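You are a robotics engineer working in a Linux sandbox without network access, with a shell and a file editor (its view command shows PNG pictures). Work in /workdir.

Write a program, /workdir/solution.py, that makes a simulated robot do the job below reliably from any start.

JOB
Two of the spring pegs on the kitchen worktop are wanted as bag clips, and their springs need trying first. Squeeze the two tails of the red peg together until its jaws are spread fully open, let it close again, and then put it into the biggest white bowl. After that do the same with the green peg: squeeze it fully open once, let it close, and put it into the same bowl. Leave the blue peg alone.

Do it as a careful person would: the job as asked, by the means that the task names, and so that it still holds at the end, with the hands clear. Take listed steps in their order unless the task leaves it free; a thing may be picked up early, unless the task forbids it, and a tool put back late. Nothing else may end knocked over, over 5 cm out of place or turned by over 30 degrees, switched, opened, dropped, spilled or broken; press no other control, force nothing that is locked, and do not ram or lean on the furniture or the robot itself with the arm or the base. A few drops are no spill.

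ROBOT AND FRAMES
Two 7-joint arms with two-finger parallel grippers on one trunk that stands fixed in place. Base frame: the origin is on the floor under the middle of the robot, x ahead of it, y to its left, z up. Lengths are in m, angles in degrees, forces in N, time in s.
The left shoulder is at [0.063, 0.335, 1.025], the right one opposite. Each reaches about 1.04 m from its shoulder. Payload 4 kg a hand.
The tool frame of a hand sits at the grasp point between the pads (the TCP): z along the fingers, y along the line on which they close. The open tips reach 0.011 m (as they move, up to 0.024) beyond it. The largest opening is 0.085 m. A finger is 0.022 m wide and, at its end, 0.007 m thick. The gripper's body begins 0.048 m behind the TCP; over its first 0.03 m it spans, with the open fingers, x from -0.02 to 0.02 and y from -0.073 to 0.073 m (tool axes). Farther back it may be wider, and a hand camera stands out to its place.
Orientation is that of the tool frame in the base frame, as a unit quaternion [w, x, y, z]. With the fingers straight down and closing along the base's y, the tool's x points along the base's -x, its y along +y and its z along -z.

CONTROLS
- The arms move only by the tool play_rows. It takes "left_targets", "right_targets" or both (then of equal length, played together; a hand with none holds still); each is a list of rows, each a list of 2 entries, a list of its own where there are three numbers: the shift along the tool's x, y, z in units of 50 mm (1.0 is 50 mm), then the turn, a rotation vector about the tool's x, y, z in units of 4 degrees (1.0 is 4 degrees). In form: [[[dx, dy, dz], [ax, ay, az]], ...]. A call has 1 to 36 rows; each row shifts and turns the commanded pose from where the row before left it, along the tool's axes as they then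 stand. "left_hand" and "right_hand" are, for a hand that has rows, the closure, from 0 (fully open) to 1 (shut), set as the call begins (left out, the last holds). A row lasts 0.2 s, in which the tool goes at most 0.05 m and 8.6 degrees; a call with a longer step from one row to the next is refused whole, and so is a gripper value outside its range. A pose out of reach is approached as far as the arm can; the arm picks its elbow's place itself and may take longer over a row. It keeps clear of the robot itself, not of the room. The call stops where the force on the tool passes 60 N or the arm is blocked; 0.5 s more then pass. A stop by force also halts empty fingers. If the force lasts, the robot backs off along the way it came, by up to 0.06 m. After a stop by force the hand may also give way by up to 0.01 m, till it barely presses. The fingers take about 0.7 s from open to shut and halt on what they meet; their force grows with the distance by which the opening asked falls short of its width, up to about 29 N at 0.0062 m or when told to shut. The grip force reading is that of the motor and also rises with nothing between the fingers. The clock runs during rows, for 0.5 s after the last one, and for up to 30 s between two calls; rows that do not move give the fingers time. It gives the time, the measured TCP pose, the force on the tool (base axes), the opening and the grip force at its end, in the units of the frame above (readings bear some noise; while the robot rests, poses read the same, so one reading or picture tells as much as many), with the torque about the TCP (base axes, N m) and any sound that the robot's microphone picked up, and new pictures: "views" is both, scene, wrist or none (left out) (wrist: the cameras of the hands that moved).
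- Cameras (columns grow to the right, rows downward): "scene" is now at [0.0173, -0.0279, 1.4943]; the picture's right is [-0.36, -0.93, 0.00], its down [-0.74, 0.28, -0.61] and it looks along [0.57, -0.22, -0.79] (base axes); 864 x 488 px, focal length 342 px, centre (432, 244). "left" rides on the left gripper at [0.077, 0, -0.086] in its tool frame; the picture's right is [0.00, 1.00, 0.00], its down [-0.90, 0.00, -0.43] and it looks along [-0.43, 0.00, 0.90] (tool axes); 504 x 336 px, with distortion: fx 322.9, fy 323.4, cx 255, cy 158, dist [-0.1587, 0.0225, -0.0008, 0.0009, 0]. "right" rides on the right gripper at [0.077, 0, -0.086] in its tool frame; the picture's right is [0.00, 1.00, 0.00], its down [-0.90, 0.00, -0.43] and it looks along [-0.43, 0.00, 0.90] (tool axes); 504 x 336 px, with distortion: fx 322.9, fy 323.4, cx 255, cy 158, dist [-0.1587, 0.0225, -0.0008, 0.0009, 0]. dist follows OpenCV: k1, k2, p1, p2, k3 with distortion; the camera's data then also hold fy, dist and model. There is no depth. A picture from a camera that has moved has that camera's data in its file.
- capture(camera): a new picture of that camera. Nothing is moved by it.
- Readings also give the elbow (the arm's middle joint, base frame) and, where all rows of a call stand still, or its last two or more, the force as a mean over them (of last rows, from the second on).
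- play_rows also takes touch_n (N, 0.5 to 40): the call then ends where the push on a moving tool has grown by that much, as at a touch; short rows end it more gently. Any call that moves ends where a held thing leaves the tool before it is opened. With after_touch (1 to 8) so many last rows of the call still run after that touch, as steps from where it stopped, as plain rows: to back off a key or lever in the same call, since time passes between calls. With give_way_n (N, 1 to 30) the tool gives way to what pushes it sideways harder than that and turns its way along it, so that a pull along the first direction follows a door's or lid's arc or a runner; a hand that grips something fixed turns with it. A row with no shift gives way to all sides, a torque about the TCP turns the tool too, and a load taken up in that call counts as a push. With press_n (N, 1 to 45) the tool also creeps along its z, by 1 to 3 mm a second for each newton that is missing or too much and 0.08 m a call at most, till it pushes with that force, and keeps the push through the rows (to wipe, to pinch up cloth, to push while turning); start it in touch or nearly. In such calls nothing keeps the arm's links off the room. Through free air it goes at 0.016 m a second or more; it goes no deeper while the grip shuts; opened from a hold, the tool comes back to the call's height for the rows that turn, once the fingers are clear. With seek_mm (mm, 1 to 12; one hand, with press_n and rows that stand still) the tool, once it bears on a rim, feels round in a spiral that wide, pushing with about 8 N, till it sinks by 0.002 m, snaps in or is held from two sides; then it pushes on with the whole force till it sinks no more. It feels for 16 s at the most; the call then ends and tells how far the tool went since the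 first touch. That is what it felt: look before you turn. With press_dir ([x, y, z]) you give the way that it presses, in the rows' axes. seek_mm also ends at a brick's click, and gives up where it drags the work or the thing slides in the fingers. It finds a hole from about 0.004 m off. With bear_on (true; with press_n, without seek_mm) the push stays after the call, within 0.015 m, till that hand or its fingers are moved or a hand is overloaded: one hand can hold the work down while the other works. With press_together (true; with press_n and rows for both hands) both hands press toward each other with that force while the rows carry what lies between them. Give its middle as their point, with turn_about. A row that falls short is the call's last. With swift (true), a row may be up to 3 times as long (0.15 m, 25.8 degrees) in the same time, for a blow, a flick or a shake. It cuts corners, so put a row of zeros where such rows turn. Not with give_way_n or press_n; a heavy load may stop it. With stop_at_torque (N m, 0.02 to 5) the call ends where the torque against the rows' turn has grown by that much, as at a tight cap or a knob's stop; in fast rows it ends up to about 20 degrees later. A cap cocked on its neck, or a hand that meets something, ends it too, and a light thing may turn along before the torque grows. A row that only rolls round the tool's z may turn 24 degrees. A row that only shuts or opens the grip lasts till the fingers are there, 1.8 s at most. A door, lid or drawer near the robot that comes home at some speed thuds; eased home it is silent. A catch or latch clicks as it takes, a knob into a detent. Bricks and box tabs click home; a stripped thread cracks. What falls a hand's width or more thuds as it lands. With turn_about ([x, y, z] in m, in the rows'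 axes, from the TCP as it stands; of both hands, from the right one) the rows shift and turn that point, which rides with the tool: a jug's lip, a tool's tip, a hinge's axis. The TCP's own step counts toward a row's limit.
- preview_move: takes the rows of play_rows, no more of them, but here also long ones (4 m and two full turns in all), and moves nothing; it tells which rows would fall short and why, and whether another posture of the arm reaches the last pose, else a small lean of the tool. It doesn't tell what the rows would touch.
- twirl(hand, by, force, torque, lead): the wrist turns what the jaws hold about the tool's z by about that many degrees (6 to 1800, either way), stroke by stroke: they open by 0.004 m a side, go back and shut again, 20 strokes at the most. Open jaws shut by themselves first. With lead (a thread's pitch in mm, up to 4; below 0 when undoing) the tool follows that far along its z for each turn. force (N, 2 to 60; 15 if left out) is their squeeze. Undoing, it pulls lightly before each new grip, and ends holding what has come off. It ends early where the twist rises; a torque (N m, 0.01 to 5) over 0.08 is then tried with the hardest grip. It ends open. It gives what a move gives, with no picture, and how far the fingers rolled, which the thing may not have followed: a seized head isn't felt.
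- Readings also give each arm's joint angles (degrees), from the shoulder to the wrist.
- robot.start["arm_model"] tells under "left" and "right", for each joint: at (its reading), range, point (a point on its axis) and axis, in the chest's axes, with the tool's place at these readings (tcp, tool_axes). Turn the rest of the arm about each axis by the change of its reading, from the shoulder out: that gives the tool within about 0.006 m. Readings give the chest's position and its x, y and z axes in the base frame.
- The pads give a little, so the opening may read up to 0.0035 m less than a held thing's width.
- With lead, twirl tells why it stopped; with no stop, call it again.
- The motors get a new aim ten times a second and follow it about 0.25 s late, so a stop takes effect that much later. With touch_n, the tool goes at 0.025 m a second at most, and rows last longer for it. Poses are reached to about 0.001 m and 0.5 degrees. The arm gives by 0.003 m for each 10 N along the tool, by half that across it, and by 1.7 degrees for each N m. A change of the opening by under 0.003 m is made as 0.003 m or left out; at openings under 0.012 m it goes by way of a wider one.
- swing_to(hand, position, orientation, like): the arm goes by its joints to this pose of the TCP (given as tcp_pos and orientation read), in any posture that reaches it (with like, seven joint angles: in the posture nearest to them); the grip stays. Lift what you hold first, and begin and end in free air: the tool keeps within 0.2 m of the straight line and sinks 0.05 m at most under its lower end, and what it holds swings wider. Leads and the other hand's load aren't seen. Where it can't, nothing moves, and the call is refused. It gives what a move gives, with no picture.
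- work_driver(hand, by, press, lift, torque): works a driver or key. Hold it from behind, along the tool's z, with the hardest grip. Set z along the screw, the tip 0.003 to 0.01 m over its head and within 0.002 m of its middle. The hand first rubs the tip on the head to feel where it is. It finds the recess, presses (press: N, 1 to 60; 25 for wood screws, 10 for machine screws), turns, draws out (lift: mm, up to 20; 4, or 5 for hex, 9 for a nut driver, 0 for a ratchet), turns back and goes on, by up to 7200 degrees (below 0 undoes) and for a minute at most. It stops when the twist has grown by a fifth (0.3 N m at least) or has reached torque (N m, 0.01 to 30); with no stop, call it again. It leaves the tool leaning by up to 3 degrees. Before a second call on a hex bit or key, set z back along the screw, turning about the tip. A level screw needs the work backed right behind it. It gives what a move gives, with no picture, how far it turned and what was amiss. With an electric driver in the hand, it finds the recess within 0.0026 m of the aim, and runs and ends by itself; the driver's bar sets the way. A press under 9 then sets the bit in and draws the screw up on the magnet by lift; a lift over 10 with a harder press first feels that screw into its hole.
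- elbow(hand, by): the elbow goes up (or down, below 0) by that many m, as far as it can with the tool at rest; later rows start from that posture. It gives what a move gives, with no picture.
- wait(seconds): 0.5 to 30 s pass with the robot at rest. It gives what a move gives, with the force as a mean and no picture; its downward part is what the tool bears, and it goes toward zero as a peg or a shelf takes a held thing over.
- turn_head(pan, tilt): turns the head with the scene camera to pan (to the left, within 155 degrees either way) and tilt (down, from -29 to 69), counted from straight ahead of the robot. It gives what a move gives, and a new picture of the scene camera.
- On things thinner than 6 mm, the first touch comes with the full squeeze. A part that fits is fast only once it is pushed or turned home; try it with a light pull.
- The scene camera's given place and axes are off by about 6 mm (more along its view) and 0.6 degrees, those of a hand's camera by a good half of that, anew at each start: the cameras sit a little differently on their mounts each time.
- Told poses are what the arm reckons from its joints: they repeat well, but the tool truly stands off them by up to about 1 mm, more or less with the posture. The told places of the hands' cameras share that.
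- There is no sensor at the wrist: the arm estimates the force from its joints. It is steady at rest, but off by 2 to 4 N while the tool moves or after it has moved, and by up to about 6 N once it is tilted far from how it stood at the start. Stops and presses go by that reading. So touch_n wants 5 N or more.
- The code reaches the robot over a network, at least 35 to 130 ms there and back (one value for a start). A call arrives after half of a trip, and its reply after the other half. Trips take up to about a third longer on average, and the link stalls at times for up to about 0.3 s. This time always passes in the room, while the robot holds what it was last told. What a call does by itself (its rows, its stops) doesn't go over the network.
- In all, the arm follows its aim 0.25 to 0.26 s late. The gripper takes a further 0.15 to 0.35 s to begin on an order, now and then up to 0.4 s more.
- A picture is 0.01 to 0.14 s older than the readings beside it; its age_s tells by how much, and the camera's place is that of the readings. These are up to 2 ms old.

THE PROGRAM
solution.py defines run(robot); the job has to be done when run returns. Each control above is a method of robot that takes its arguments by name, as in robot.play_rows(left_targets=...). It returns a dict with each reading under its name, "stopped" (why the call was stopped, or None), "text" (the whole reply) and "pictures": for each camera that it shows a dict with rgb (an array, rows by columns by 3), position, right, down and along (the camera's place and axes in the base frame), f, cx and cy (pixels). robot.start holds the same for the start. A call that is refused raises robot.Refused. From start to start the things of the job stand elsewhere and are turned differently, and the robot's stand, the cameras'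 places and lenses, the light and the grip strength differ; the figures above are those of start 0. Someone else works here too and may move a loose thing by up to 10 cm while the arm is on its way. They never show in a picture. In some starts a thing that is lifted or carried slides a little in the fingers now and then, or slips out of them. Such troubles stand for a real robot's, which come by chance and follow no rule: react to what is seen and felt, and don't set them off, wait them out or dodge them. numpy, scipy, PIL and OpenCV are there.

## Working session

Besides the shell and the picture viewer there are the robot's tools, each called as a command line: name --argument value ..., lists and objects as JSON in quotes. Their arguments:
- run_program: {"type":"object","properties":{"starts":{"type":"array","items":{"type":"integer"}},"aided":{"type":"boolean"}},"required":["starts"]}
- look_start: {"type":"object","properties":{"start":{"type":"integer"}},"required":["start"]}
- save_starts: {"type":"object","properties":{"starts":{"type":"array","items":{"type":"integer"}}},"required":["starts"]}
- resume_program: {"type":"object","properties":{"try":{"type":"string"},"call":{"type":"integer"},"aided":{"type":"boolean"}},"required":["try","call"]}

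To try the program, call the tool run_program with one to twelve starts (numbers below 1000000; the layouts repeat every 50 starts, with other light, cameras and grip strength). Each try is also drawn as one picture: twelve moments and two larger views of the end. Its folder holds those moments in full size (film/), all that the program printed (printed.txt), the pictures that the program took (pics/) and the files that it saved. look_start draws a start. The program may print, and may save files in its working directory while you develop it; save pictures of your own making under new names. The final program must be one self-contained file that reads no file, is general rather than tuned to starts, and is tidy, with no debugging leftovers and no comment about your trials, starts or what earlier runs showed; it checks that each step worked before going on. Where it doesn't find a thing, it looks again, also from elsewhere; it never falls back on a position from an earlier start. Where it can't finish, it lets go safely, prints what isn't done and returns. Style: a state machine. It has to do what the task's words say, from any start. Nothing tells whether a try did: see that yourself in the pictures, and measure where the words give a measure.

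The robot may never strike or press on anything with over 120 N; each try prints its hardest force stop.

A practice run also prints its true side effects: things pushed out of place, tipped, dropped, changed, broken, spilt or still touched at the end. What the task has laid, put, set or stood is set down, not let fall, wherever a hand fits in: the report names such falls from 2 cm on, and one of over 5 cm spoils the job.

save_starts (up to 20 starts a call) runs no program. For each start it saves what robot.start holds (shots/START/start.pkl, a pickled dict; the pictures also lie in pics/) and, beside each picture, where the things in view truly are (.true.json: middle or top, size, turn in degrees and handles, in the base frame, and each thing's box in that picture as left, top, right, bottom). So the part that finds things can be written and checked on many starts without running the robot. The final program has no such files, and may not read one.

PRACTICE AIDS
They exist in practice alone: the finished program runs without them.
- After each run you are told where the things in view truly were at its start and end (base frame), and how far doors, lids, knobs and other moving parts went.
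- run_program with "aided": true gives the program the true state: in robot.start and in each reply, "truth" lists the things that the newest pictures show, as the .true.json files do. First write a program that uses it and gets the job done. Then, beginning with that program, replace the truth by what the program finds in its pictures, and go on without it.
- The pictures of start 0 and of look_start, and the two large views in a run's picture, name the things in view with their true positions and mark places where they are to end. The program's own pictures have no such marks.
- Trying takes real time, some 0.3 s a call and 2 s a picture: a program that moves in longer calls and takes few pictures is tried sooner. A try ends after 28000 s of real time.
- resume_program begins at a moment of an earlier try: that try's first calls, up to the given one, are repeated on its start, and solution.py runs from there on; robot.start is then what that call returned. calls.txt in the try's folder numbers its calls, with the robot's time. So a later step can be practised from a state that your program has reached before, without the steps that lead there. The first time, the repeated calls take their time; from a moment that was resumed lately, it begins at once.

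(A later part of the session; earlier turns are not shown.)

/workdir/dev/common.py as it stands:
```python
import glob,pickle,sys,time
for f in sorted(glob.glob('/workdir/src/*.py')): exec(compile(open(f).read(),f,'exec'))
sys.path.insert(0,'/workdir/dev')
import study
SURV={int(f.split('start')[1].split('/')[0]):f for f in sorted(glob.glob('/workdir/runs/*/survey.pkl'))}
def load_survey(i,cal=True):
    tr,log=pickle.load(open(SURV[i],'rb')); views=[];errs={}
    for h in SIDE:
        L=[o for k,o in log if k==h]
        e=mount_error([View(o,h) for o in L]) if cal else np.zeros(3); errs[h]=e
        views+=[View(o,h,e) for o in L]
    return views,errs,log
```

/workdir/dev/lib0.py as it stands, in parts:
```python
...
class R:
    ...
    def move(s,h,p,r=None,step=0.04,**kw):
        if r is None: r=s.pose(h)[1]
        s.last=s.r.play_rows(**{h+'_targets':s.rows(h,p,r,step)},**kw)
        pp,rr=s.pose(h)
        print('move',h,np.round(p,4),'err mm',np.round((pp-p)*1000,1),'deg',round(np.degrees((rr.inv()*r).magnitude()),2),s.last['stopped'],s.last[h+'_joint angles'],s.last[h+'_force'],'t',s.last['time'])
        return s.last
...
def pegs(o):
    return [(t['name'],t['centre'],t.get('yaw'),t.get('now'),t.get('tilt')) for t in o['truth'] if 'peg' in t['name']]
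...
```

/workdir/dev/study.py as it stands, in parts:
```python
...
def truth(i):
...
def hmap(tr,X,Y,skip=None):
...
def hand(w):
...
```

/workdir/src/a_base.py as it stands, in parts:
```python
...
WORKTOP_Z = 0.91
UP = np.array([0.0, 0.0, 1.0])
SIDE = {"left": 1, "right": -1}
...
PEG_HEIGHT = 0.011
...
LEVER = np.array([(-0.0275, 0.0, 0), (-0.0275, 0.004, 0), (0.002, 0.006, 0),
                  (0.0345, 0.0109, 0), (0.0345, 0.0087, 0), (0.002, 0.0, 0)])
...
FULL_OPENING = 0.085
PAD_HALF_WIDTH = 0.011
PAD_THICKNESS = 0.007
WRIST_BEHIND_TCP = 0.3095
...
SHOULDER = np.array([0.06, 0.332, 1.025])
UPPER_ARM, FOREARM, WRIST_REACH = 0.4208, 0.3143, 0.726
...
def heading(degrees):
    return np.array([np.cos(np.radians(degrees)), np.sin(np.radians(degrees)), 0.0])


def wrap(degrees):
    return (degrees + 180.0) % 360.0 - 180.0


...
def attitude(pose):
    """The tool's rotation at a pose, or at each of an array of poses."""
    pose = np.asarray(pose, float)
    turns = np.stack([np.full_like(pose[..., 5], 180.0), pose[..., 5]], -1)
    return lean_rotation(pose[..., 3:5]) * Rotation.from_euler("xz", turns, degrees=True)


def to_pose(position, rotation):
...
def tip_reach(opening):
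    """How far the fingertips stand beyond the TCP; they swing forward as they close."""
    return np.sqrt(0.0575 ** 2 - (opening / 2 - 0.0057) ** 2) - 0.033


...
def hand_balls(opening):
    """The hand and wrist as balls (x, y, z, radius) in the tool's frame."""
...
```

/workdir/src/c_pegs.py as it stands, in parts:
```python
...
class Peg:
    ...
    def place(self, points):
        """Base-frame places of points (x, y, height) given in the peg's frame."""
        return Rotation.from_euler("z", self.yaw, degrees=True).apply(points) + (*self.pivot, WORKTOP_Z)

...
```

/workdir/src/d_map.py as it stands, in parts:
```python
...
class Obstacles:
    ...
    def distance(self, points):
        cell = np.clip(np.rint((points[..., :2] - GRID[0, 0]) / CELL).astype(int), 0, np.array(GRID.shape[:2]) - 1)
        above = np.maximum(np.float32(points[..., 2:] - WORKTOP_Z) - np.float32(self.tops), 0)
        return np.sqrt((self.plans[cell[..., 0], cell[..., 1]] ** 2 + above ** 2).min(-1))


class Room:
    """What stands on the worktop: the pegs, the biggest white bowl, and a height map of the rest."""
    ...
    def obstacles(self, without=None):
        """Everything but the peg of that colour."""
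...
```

View /workdir/dev/a.png

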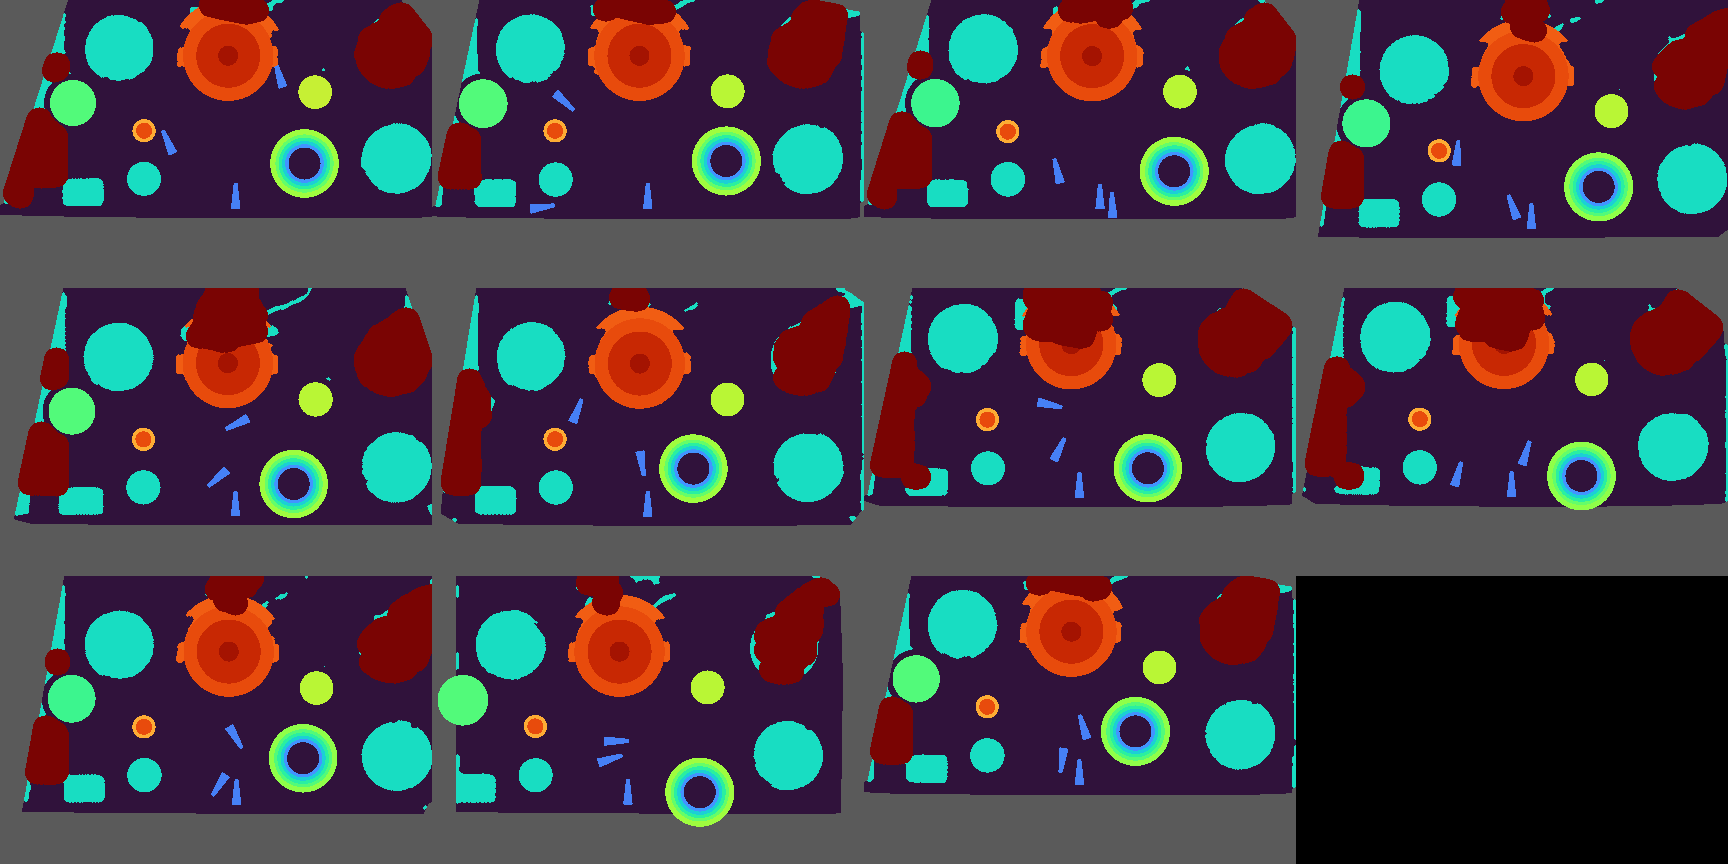

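```bash
cd /workdir && sed -i 's/^VESSEL_SIZES = .*/VESSEL_SIZES = (0.085, 0.07), (0.042, 0.033), (0.042, 0.085), (0.06, 0.055)/' src/a_base.py && cat > src/e_plan.py <<'E'


# ------------------------------------------------------------------------------------ planning

TIP_GAP = 0.0015
HOVER = 0.085
TAILS, JAWS = 0.032, -0.011


@dataclass(frozen=True)
class Grip:
    """A way to hold a peg: where along it, and the hand's turn, pitch and roll against it."""
    along: float
    twist: float
    pitch: float
    roll: float = 0.0
    margin: float = 0.006

    @functools.cached_property
    def spans(self):
        """The middle and width of the peg between the pads, and how wide the fingers must be open."""
        a, b = LEVER[1:3], LEVER[2:4]
        side = (a + np.linspace(0, 1, 12)[:, None, None] * (b - a)).reshape(-1, 3)
        outline = np.r_[side, side * (1, -1, 1)] - (self.along, 0, 0)
        x, y, _ = Rotation.from_euler("z", -self.twist, degrees=True).apply(outline).T
        swept = PEG_HEIGHT * np.tan(np.radians(self.pitch))
        y = y[(x > min(0, -swept) - PAD_HALF_WIDTH - 0.003) & (x < max(0, -swept) + PAD_HALF_WIDTH + 0.003)]
        return (y.max() + y.min()) / 2, np.ptp(y)

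    @property
    def opening(self):
        return round(min(self.spans[1] + 2 * self.margin, FULL_OPENING), 3)

    @property
    def lengthwise(self):
        return abs(abs(self.twist) - 90) < 45

    @property
    def width(self):
        """About the width at which the fingers come to rest."""
        return 0.06 if self.lengthwise else 0.01

    @property
    def cost(self):
        """What it is less sure than a straight grip from above, in metres of clearance."""
        askew = abs((self.twist + 45) % 90 - 45)
        return (1e-4 * abs(self.pitch) + 4e-4 * abs(self.roll) + 1.5e-4 * askew
                + 0.003 * self.lengthwise + (0.006 - self.margin))


def grip_family(alongs, twists, pitches, rolls, margins):
    twists = [wrap(t + flip) for t in twists for flip in (0, 180)]
    return [Grip(*g) for g in itertools.product(alongs, twists, pitches, rolls, margins)]


SQUEEZE_GRIPS = grip_family([TAILS], [0], range(-45, 46, 5), (-6, 0, 6), (0.006, 0.0035))
BOWL_GRIPS = grip_family([JAWS], [0], range(-45, 46, 5), (-6, 0, 6), (0.006, 0.0035))
FETCH_GRIPS = (grip_family([-0.02, JAWS, 0.015, TAILS], range(-30, 31, 10), range(-60, 61, 10), (-12, -6, 0, 6, 12), [0.004])
               + grip_family([0.0035], (75, 82, 90, 98, 105), range(-60, 61, 10), [0], [0.006]))


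def grip_poses(peg, grips, floor=0.0):
    """The poses in which the pads' lower edges stand on both sides of the peg, just over the floor."""
    along, twist, pitch, roll, middle, opening, width = np.array(
        [(g.along, g.twist, g.pitch, g.roll, g.spans[0], g.opening, g.width) for g in grips]).T
    turns = np.c_[peg.yaw + twist, roll, -pitch]
    rotation = Rotation.from_euler("ZXY", turns, degrees=True) * Rotation.from_euler("x", np.pi)
    x_axis, y_axis, z_axis = np.moveaxis(rotation.as_matrix(), -1, 0)
    x, back = np.meshgrid(np.linspace(-PAD_HALF_WIDTH, PAD_HALF_WIDTH, 12), np.linspace(0, 0.024, 13))
    pad = x.reshape(-1, 1, 1) * x_axis + (tip_reach(width) - back.reshape(-1, 1))[..., None] * z_axis
    lowest = pad[..., 2].min(0)
    biting = (pad[..., 2] < lowest + PEG_HEIGHT - TIP_GAP)[..., None]
    position = peg.place(np.c_[along, 0 * along, 0 * along]) - (pad * biting).sum(0) / biting.sum(0) - middle[:, None] * y_axis
    position[:, 2] = WORKTOP_Z + floor + TIP_GAP - lowest + abs(y_axis[:, 2]) * (opening / 2 + PAD_THICKNESS)
    return to_pose(position, rotation)


def arm_points(hand, poses):
    """Where the shoulder, elbow and wrist are at these poses, with the elbow up."""
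    shoulder = SHOULDER * (1, SIDE[hand], 1)
    wrist = poses[..., :3] - attitude(poses).apply([0, 0, WRIST_BEHIND_TCP])
    span = np.linalg.norm(wrist - shoulder, axis=-1, keepdims=True)
    outward = (wrist - shoulder) / span
    upward = (UP - outward * outward[..., 2:]) / np.sqrt(1 - outward[..., 2:] ** 2)
    along = np.minimum((span ** 2 + UPPER_ARM ** 2 - FOREARM ** 2) / (2 * span), UPPER_ARM)
    return shoulder, shoulder + along * outward + np.sqrt(UPPER_ARM ** 2 - along ** 2) * upward, wrist


def wrist_roll(hand, poses):
    """The tool's spin from the arm's own heading."""
    away = poses[..., :2] - SHOULDER[:2] * (1, SIDE[hand])
    return abs(poses[..., 5] - np.degrees(np.arctan2(away[..., 1], away[..., 0])))


def reachable(hand, poses):
    shoulder, elbow, wrist = arm_points(hand, poses)
    bend = ((wrist - elbow) * (poses[..., :3] - wrist)).sum(-1) / (FOREARM * WRIST_BEHIND_TCP)
    return ((np.linalg.norm(wrist - shoulder, axis=-1) <= WRIST_REACH) & (bend > np.cos(np.radians(110)))
            & (wrist[..., 0] > 0.28) & (SIDE[hand] * wrist[..., 1] > -0.2) & (wrist_roll(hand, poses) < 125))


def leant_to_reach(hand, poses):
    """The poses, with the fingers leant away from the shoulder as far as the arm's reach demands."""
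    poses = np.array(poses, float)
    for _ in range(25):
        shoulder, _, wrist = arm_points(hand, poses)
        far = np.linalg.norm(wrist - shoulder, axis=-1, keepdims=True) > WRIST_REACH - 0.001
        if not far.any():
            break
        poses[..., 3:5] += 2.5 * far * (wrist - shoulder)[..., :2] / WRIST_REACH
    return poses


def clearance(obstacles, hand, poses, opening, load=np.zeros((0, 4))):
    """The least gap round the hand, its load (balls in the tool's frame) and the forearm at each pose."""
    balls = np.r_[hand_balls(opening), load]
    centres = poses[:, None, :3] + np.einsum("nij,bj->nbi", attitude(poses).as_matrix(), balls[:, :3])
    _, elbow, wrist = arm_points(hand, poses)
    forearm = wrist[:, None] + np.linspace(0.2, 1, 5)[:, None] * (elbow - wrist)[:, None]
    centres, radii = np.concatenate([centres, forearm], 1), np.r_[balls[:, 3], np.full(5, 0.06)]
    over_worktop = (centres[..., 2] - WORKTOP_Z - radii)[:, radii > 0.01]
    return np.minimum((obstacles.distance(centres) - radii).min(1), over_worktop.min(1))


def backed_off(hand, poses, slant, distance):
    """The poses drawn back, straight up (slant=0), along the fingers (slant=1) or in between."""
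    poses = np.array(poses, float)
    way = (1 - slant) * UP - slant * attitude(poses).apply([0, 0, 1])
    poses[..., :3] += way / np.linalg.norm(way, axis=-1, keepdims=True) * distance
    return leant_to_reach(hand, poses)


@dataclass
class Move:
    """A hand's way down to a peg that lies there or is to lie there."""
    hand: str
    grip: Grip
    peg: Peg
    slant: float
    clearance: float
    worth: float
    floor: float = 0.0

    def pose(self):
        return grip_poses(self.peg, [self.grip], self.floor)[0]

    def hover(self, distance=HOVER):
        return backed_off(self.hand, self.pose(), self.slant, distance)


def moves_to(obstacles, hand, peg, grips, floor=0.0):
    """The ways in which the hand can come down to the peg with one of these grips, the best first."""
    poses = grip_poses(peg, grips, floor)
    costs = np.array([g.cost for g in grips]) + 5e-5 * np.maximum(wrist_roll(hand, poses) - 60, 0)
    openings = np.array([g.opening for g in grips])

    def gaps(poses, chosen):
        result = np.full(len(poses), -1.0)
        chosen = chosen & reachable(hand, poses)
        for opening in np.unique(openings[chosen]):
            alike = chosen & (openings == opening)
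            result[alike] = clearance(obstacles, hand, poses[alike], opening)
        return result

    at_peg = gaps(poses, np.ones(len(grips), bool))
    worth = np.minimum(at_peg, 0.02) - costs
    promising = (at_peg > -0.01) & (worth >= np.sort(worth)[-150:][0])
    moves = []
    for slant in (1.0, 0.5, 0.0):
        hovers = backed_off(hand, poses, slant, HOVER)
        least = np.min([at_peg] + [gaps(poses + part * (hovers - poses), promising) for part in (0.15, 0.35, 0.65, 1)], 0)
        moves += [Move(hand, grips[i], peg, slant, least[i], min(least[i], 0.02) - costs[i] + 2e-4 * slant, floor)
                  for i in np.flatnonzero(promising & (least > -0.01))]
    return sorted(moves, key=lambda move: -move.worth)


def stepped(waypoints, step):
    """Poses along the straight legs between the waypoints, at most a step and 8 degrees apart."""
    poses = [waypoints[0]]
    for a, b in zip(waypoints, waypoints[1:]):
        change = b - a
        count = max(np.linalg.norm(change[:3]) / step, (np.linalg.norm(change[3:5]) + abs(change[5])) / 8, 1)
        poses += list(np.linspace(a, b, int(np.ceil(count)) + 1)[1:])
    return np.array(poses)


def find_route(obstacles, hand, start, goal, opening, load=np.zeros((0, 4))):
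    """Waypoints from start to goal: as low a way as stays well clear of everything, or None."""
    def raised(pose, slant, height):
        rise = (1 - slant) - slant * attitude(pose).apply([0, 0, 1])[2]
        return backed_off(hand, pose, slant, max(WORKTOP_Z + height - pose[2], 0) / rise)

    def in_front(pose):
        return leant_to_reach(hand, np.r_[min(pose[0], 0.46), pose[1:]])

    routes = [[start, goal]]
    for height, detour, out, into in itertools.product((0.12, 0.16, 0.21, 0.26, 0.31), (False, True), (0, 1), (1, 0)):
        up, down = raised(start, out, height), raised(goal, into, height)
        routes.append([start, up] + [in_front(up), in_front(down)] * detour + [down, goal])
    ends = clearance(obstacles, hand, np.array([start, goal]), opening, load)
    best, most = None, -0.012
    for route in routes:
        poses = stepped(route, 0.01)
        far = np.linalg.norm(poses[:, None, :3] - [start[:3], goal[:3]], axis=-1)
        wanted = np.minimum((ends - 0.003 + 0.15 * far).min(1), 0.025)
        gaps = clearance(obstacles, hand, poses, opening, load)
        spare = (gaps - wanted).min()
        if spare >= 0:
            return route[1:]
        if spare > most and gaps.min() > min(ends.min() - 0.002, 0.004):
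            best, most = route[1:], spare
    return best
E
cat > dev/t8.py <<'E'
exec(open('/workdir/dev/common.py').read())
def true_room(i):
    tr=study.truth(i); R=Room.__new__(Room); o=tr['off']
    R.pegs={c:Peg(*tr[c]) for c in ('red','green','blue')}; R.bowl=Rim(tr['bowl'],.086,.07)
    t2=dict(tr); t2['bowl']=np.array([9,9.])
    for c in R.pegs: t2[c]=(np.array([9,9.]),0)
    R.heights=study.hmap(t2,GRID[...,0],GRID[...,1]); R.worktop=GRID[...,0]>.48+o[0]
    return R
if __name__=='__main__':
  for i in map(int,sys.argv[1:]):
    R=true_room(i)
    for c in('red','green'):
        t=time.time(); ob=R.obstacles(c); out=[]
        for name,G in(('sq',SQUEEZE_GRIPS),('bw',BOWL_GRIPS),('fe',FETCH_GRIPS)):
            M=sorted(sum((moves_to(ob,h,R.pegs[c],G) for h in SIDE),[]),key=lambda m:-m.worth)
            if M:
                m=M[0];g=m.grip; out.append(f'{name} {m.hand[0]} cl{m.clearance*1e3:.0f} a{g.along*1e3:.0f} t{g.twist:.0f} p{g.pitch} r{g.roll} o{g.opening*1e3:.0f} s{m.slant}')
            else: out.append(name+' -')
        print(i,c,' | '.join(out),round(time.time()-t,1))
E
python3 dev/t8.py $(seq 0 19)
```

```text
0 red sq l cl22 a32 t0 p15 r0 o34 s1.0 | bw r cl31 a-11 t0 p0 r0 o24 s1.0 | fe r cl29 a-20 t0 p0 r0 o19 s1.0 1.9
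0 green sq l cl0 a32 t0 p15 r0 o34 s1.0 | bw l cl16 a-11 t0 p0 r0 o24 s1.0 | fe l cl22 a-20 t0 p0 r0 o19 s1.0 1.6
1 red sq l cl7 a32 t-180 p0 r0 o34 s1.0 | bw l cl-0 a-11 t-180 p0 r6 o24 s1.0 | fe r cl22 a4 t-105 p0 r0 o76 s1.0 1.6
1 green sq l cl36 a32 t-180 p0 r0 o34 s1.0 | bw l cl35 a-11 t-180 p0 r0 o24 s1.0 | fe l cl35 a-20 t-180 p0 r0 o19 s1.0 1.7
2 red sq l cl20 a32 t-180 p20 r0 o34 s1.0 | bw l cl13 a-11 t-180 p45 r6 o28 s1.0 | fe l cl20 a32 t-180 p20 r0 o30 s1.0 1.6
2 green sq l cl21 a32 t-180 p15 r0 o34 s1.0 | bw l cl19 a-11 t-180 p30 r6 o26 s1.0 | fe l cl20 a15 t-180 p20 r0 o29 s1.0 1.7
3 red sq l cl35 a32 t0 p10 r0 o34 s1.0 | bw l cl35 a-11 t0 p0 r0 o24 s1.0 | fe l cl35 a-20 t0 p0 r0 o19 s1.0 1.7
3 green sq r cl11 a32 t-180 p0 r0 o34 s1.0 | bw r cl35 a-11 t-180 p0 r0 o24 s1.0 | fe r cl35 a-20 t-180 p0 r0 o19 s1.0 1.6
4 red sq l cl35 a32 t-180 p0 r0 o34 s1.0 | bw l cl35 a-11 t-180 p0 r0 o24 s1.0 | fe l cl35 a-11 t-180 p0 r0 o20 s1.0 1.7
4 green sq r cl-9 a32 t0 p45 r-6 o34 s1.0 | bw r cl1 a-11 t0 p45 r-6 o24 s1.0 | fe l cl29 a4 t-90 p40 r0 o74 s1.0 1.6
5 red sq - | bw - | fe l cl5 a32 t150 p50 r0 o35 s1.0 1.5
5 green sq l cl16 a32 t-180 p15 r6 o34 s1.0 | bw l cl4 a-11 t-180 p25 r0 o26 s1.0 | fe l cl21 a15 t-180 p20 r6 o29 s1.0 1.7
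6 red sq l cl12 a32 t-180 p0 r-6 o34 s1.0 | bw l cl17 a-11 t-180 p5 r-6 o24 s1.0 | fe l cl19 a32 t160 p10 r0 o32 s1.0 1.7
6 green sq l cl20 a32 t-180 p5 r6 o34 s1.0 | bw l cl20 a-11 t-180 p-10 r0 o24 s1.0 | fe l cl22 a-20 t-180 p0 r0 o19 s1.0 1.7
7 red sq - | bw l cl-1 a-11 t0 p45 r6 o19 s1.0 | fe r cl14 a-20 t20 p60 r0 o25 s0.0 1.6
7 green sq l cl22 a32 t-180 p0 r0 o34 s1.0 | bw l cl2 a-11 t-180 p5 r0 o24 s1.0 | fe l cl21 a32 t-180 p0 r0 o30 s1.0 1.6
8 red sq r cl36 a32 t0 p0 r0 o34 s1.0 | bw r cl27 a-11 t0 p0 r0 o24 s1.0 | fe r cl29 a-11 t0 p0 r0 o20 s1.0 1.6
8 green sq l cl26 a32 t0 p20 r0 o34 s1.0 | bw l cl15 a-11 t0 p10 r-6 o24 s1.0 | fe l cl22 a15 t0 p20 r0 o28 s1.0 1.7
9 red sq l cl14 a32 t0 p40 r6 o34 s1.0 | bw l cl22 a-11 t0 p20 r0 o24 s1.0 | fe l cl22 a-20 t0 p10 r0 o19 s1.0 1.5
9 green sq l cl8 a32 t-180 p0 r6 o29 s1.0 | bw l cl21 a-11 t-180 p15 r6 o25 s1.0 | fe l cl19 a4 t90 p-20 r0 o74 s1.0 1.7
10 red sq l cl17 a32 t-180 p0 r0 o34 s1.0 | bw l cl8 a-11 t-180 p15 r6 o25 s1.0 | fe l cl20 a32 t-170 p0 r0 o30 s1.0 1.6
10 green sq l cl10 a32 t-180 p10 r-6 o34 s1.0 | bw r cl6 a-11 t0 p20 r0 o24 s1.0 | fe l cl28 a4 t-90 p10 r0 o74 s1.0 1.7
11 red sq l cl23 a32 t-180 p0 r0 o34 s1.0 | bw l cl19 a-11 t-180 p0 r0 o24 s1.0 | fe l cl24 a-20 t-180 p0 r0 o19 s1.0 1.7
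11 green sq l cl23 a32 t0 p0 r0 o34 s1.0 | bw l cl28 a-11 t0 p-5 r0 o24 s1.0 | fe l cl23 a32 t0 p0 r0 o30 s1.0 1.6
12 red sq - | bw l cl5 a-11 t-180 p5 r-6 o24 s1.0 | fe l cl22 a4 t90 p10 r0 o74 s1.0 1.7
12 green sq l cl13 a32 t0 p0 r0 o34 s1.0 | bw l cl11 a-11 t0 p0 r0 o24 s1.0 | fe r cl27 a4 t90 p0 r0 o74 s1.0 1.6
13 red sq l cl36 a32 t0 p0 r0 o34 s1.0 | bw l cl35 a-11 t0 p0 r0 o24 s1.0 | fe l cl35 a-20 t0 p0 r0 o19 s1.0 1.5
13 green sq l cl6 a32 t0 p20 r-6 o34 s1.0 | bw l cl21 a-11 t0 p35 r0 o24 s1.0 | fe l cl20 a-20 t0 p20 r0 o19 s1.0 1.7
14 red sq l cl29 a32 t0 p0 r0 o34 s1.0 | bw l cl35 a-11 t0 p0 r0 o24 s1.0 | fe l cl28 a-20 t0 p0 r0 o19 s1.0 1.6
14 green sq r cl26 a32 t-180 p30 r0 o34 s1.0 | bw r cl21 a-11 t-180 p40 r-6 o27 s1.0 | fe r cl28 a32 t-180 p30 r0 o30 s1.0 1.6
15 red sq l cl4 a32 t-180 p-20 r-6 o34 s1.0 | bw l cl20 a-11 t-180 p0 r0 o24 s1.0 | fe l cl30 a-20 t-180 p0 r0 o19 s1.0 1.6
15 green sq l cl-1 a32 t-180 p25 r0 o34 s1.0 | bw - | fe l cl22 a4 t90 p-20 r0 o74 s1.0 1.5
16 red sq l cl-6 a32 t0 p35 r6 o34 s1.0 | bw l cl16 a-11 t0 p40 r0 o24 s1.0 | fe l cl21 a-20 t0 p40 r0 o19 s1.0 1.5
16 green sq l cl22 a32 t0 p0 r0 o34 s1.0 | bw l cl30 a-11 t0 p0 r0 o24 s1.0 | fe l cl35 a-20 t0 p0 r0 o19 s1.0 1.6
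17 red sq l cl7 a32 t-180 p0 r0 o34 s1.0 | bw l cl24 a-11 t-180 p20 r0 o25 s1.0 | fe l cl21 a15 t-180 p10 r0 o28 s1.0 1.7
17 green sq l cl5 a32 t0 p25 r0 o34 s1.0 | bw l cl30 a-11 t0 p0 r0 o24 s1.0 | fe l cl35 a-20 t0 p0 r0 o19 s1.0 1.7
18 red sq r cl26 a32 t-180 p15 r0 o34 s1.0 | bw l cl12 a-11 t-180 p45 r-6 o28 s1.0 | fe r cl28 a32 t-180 p20 r0 o30 s1.0 1.7
18 green sq l cl36 a32 t0 p0 r0 o34 s1.0 | bw r cl35 a-11 t0 p0 r0 o24 s1.0 | fe r cl35 a-20 t0 p0 r0 o19 s1.0 1.6
19 red sq l cl7 a32 t0 p-5 r-6 o34 s1.0 | bw l cl-4 a-11 t0 p-10 r-6 o24 s1.0 | fe r cl19 a4 t75 p0 r0 o76 s1.0 1.7
19 green sq l cl3 a32 t-180 p0 r6 o34 s1.0 | bw l cl6 a-11 t-180 p10 r0 o24 s1.0 | fe l cl17 a-11 t-150 p10 r0 o37 s0.5 1.7
```

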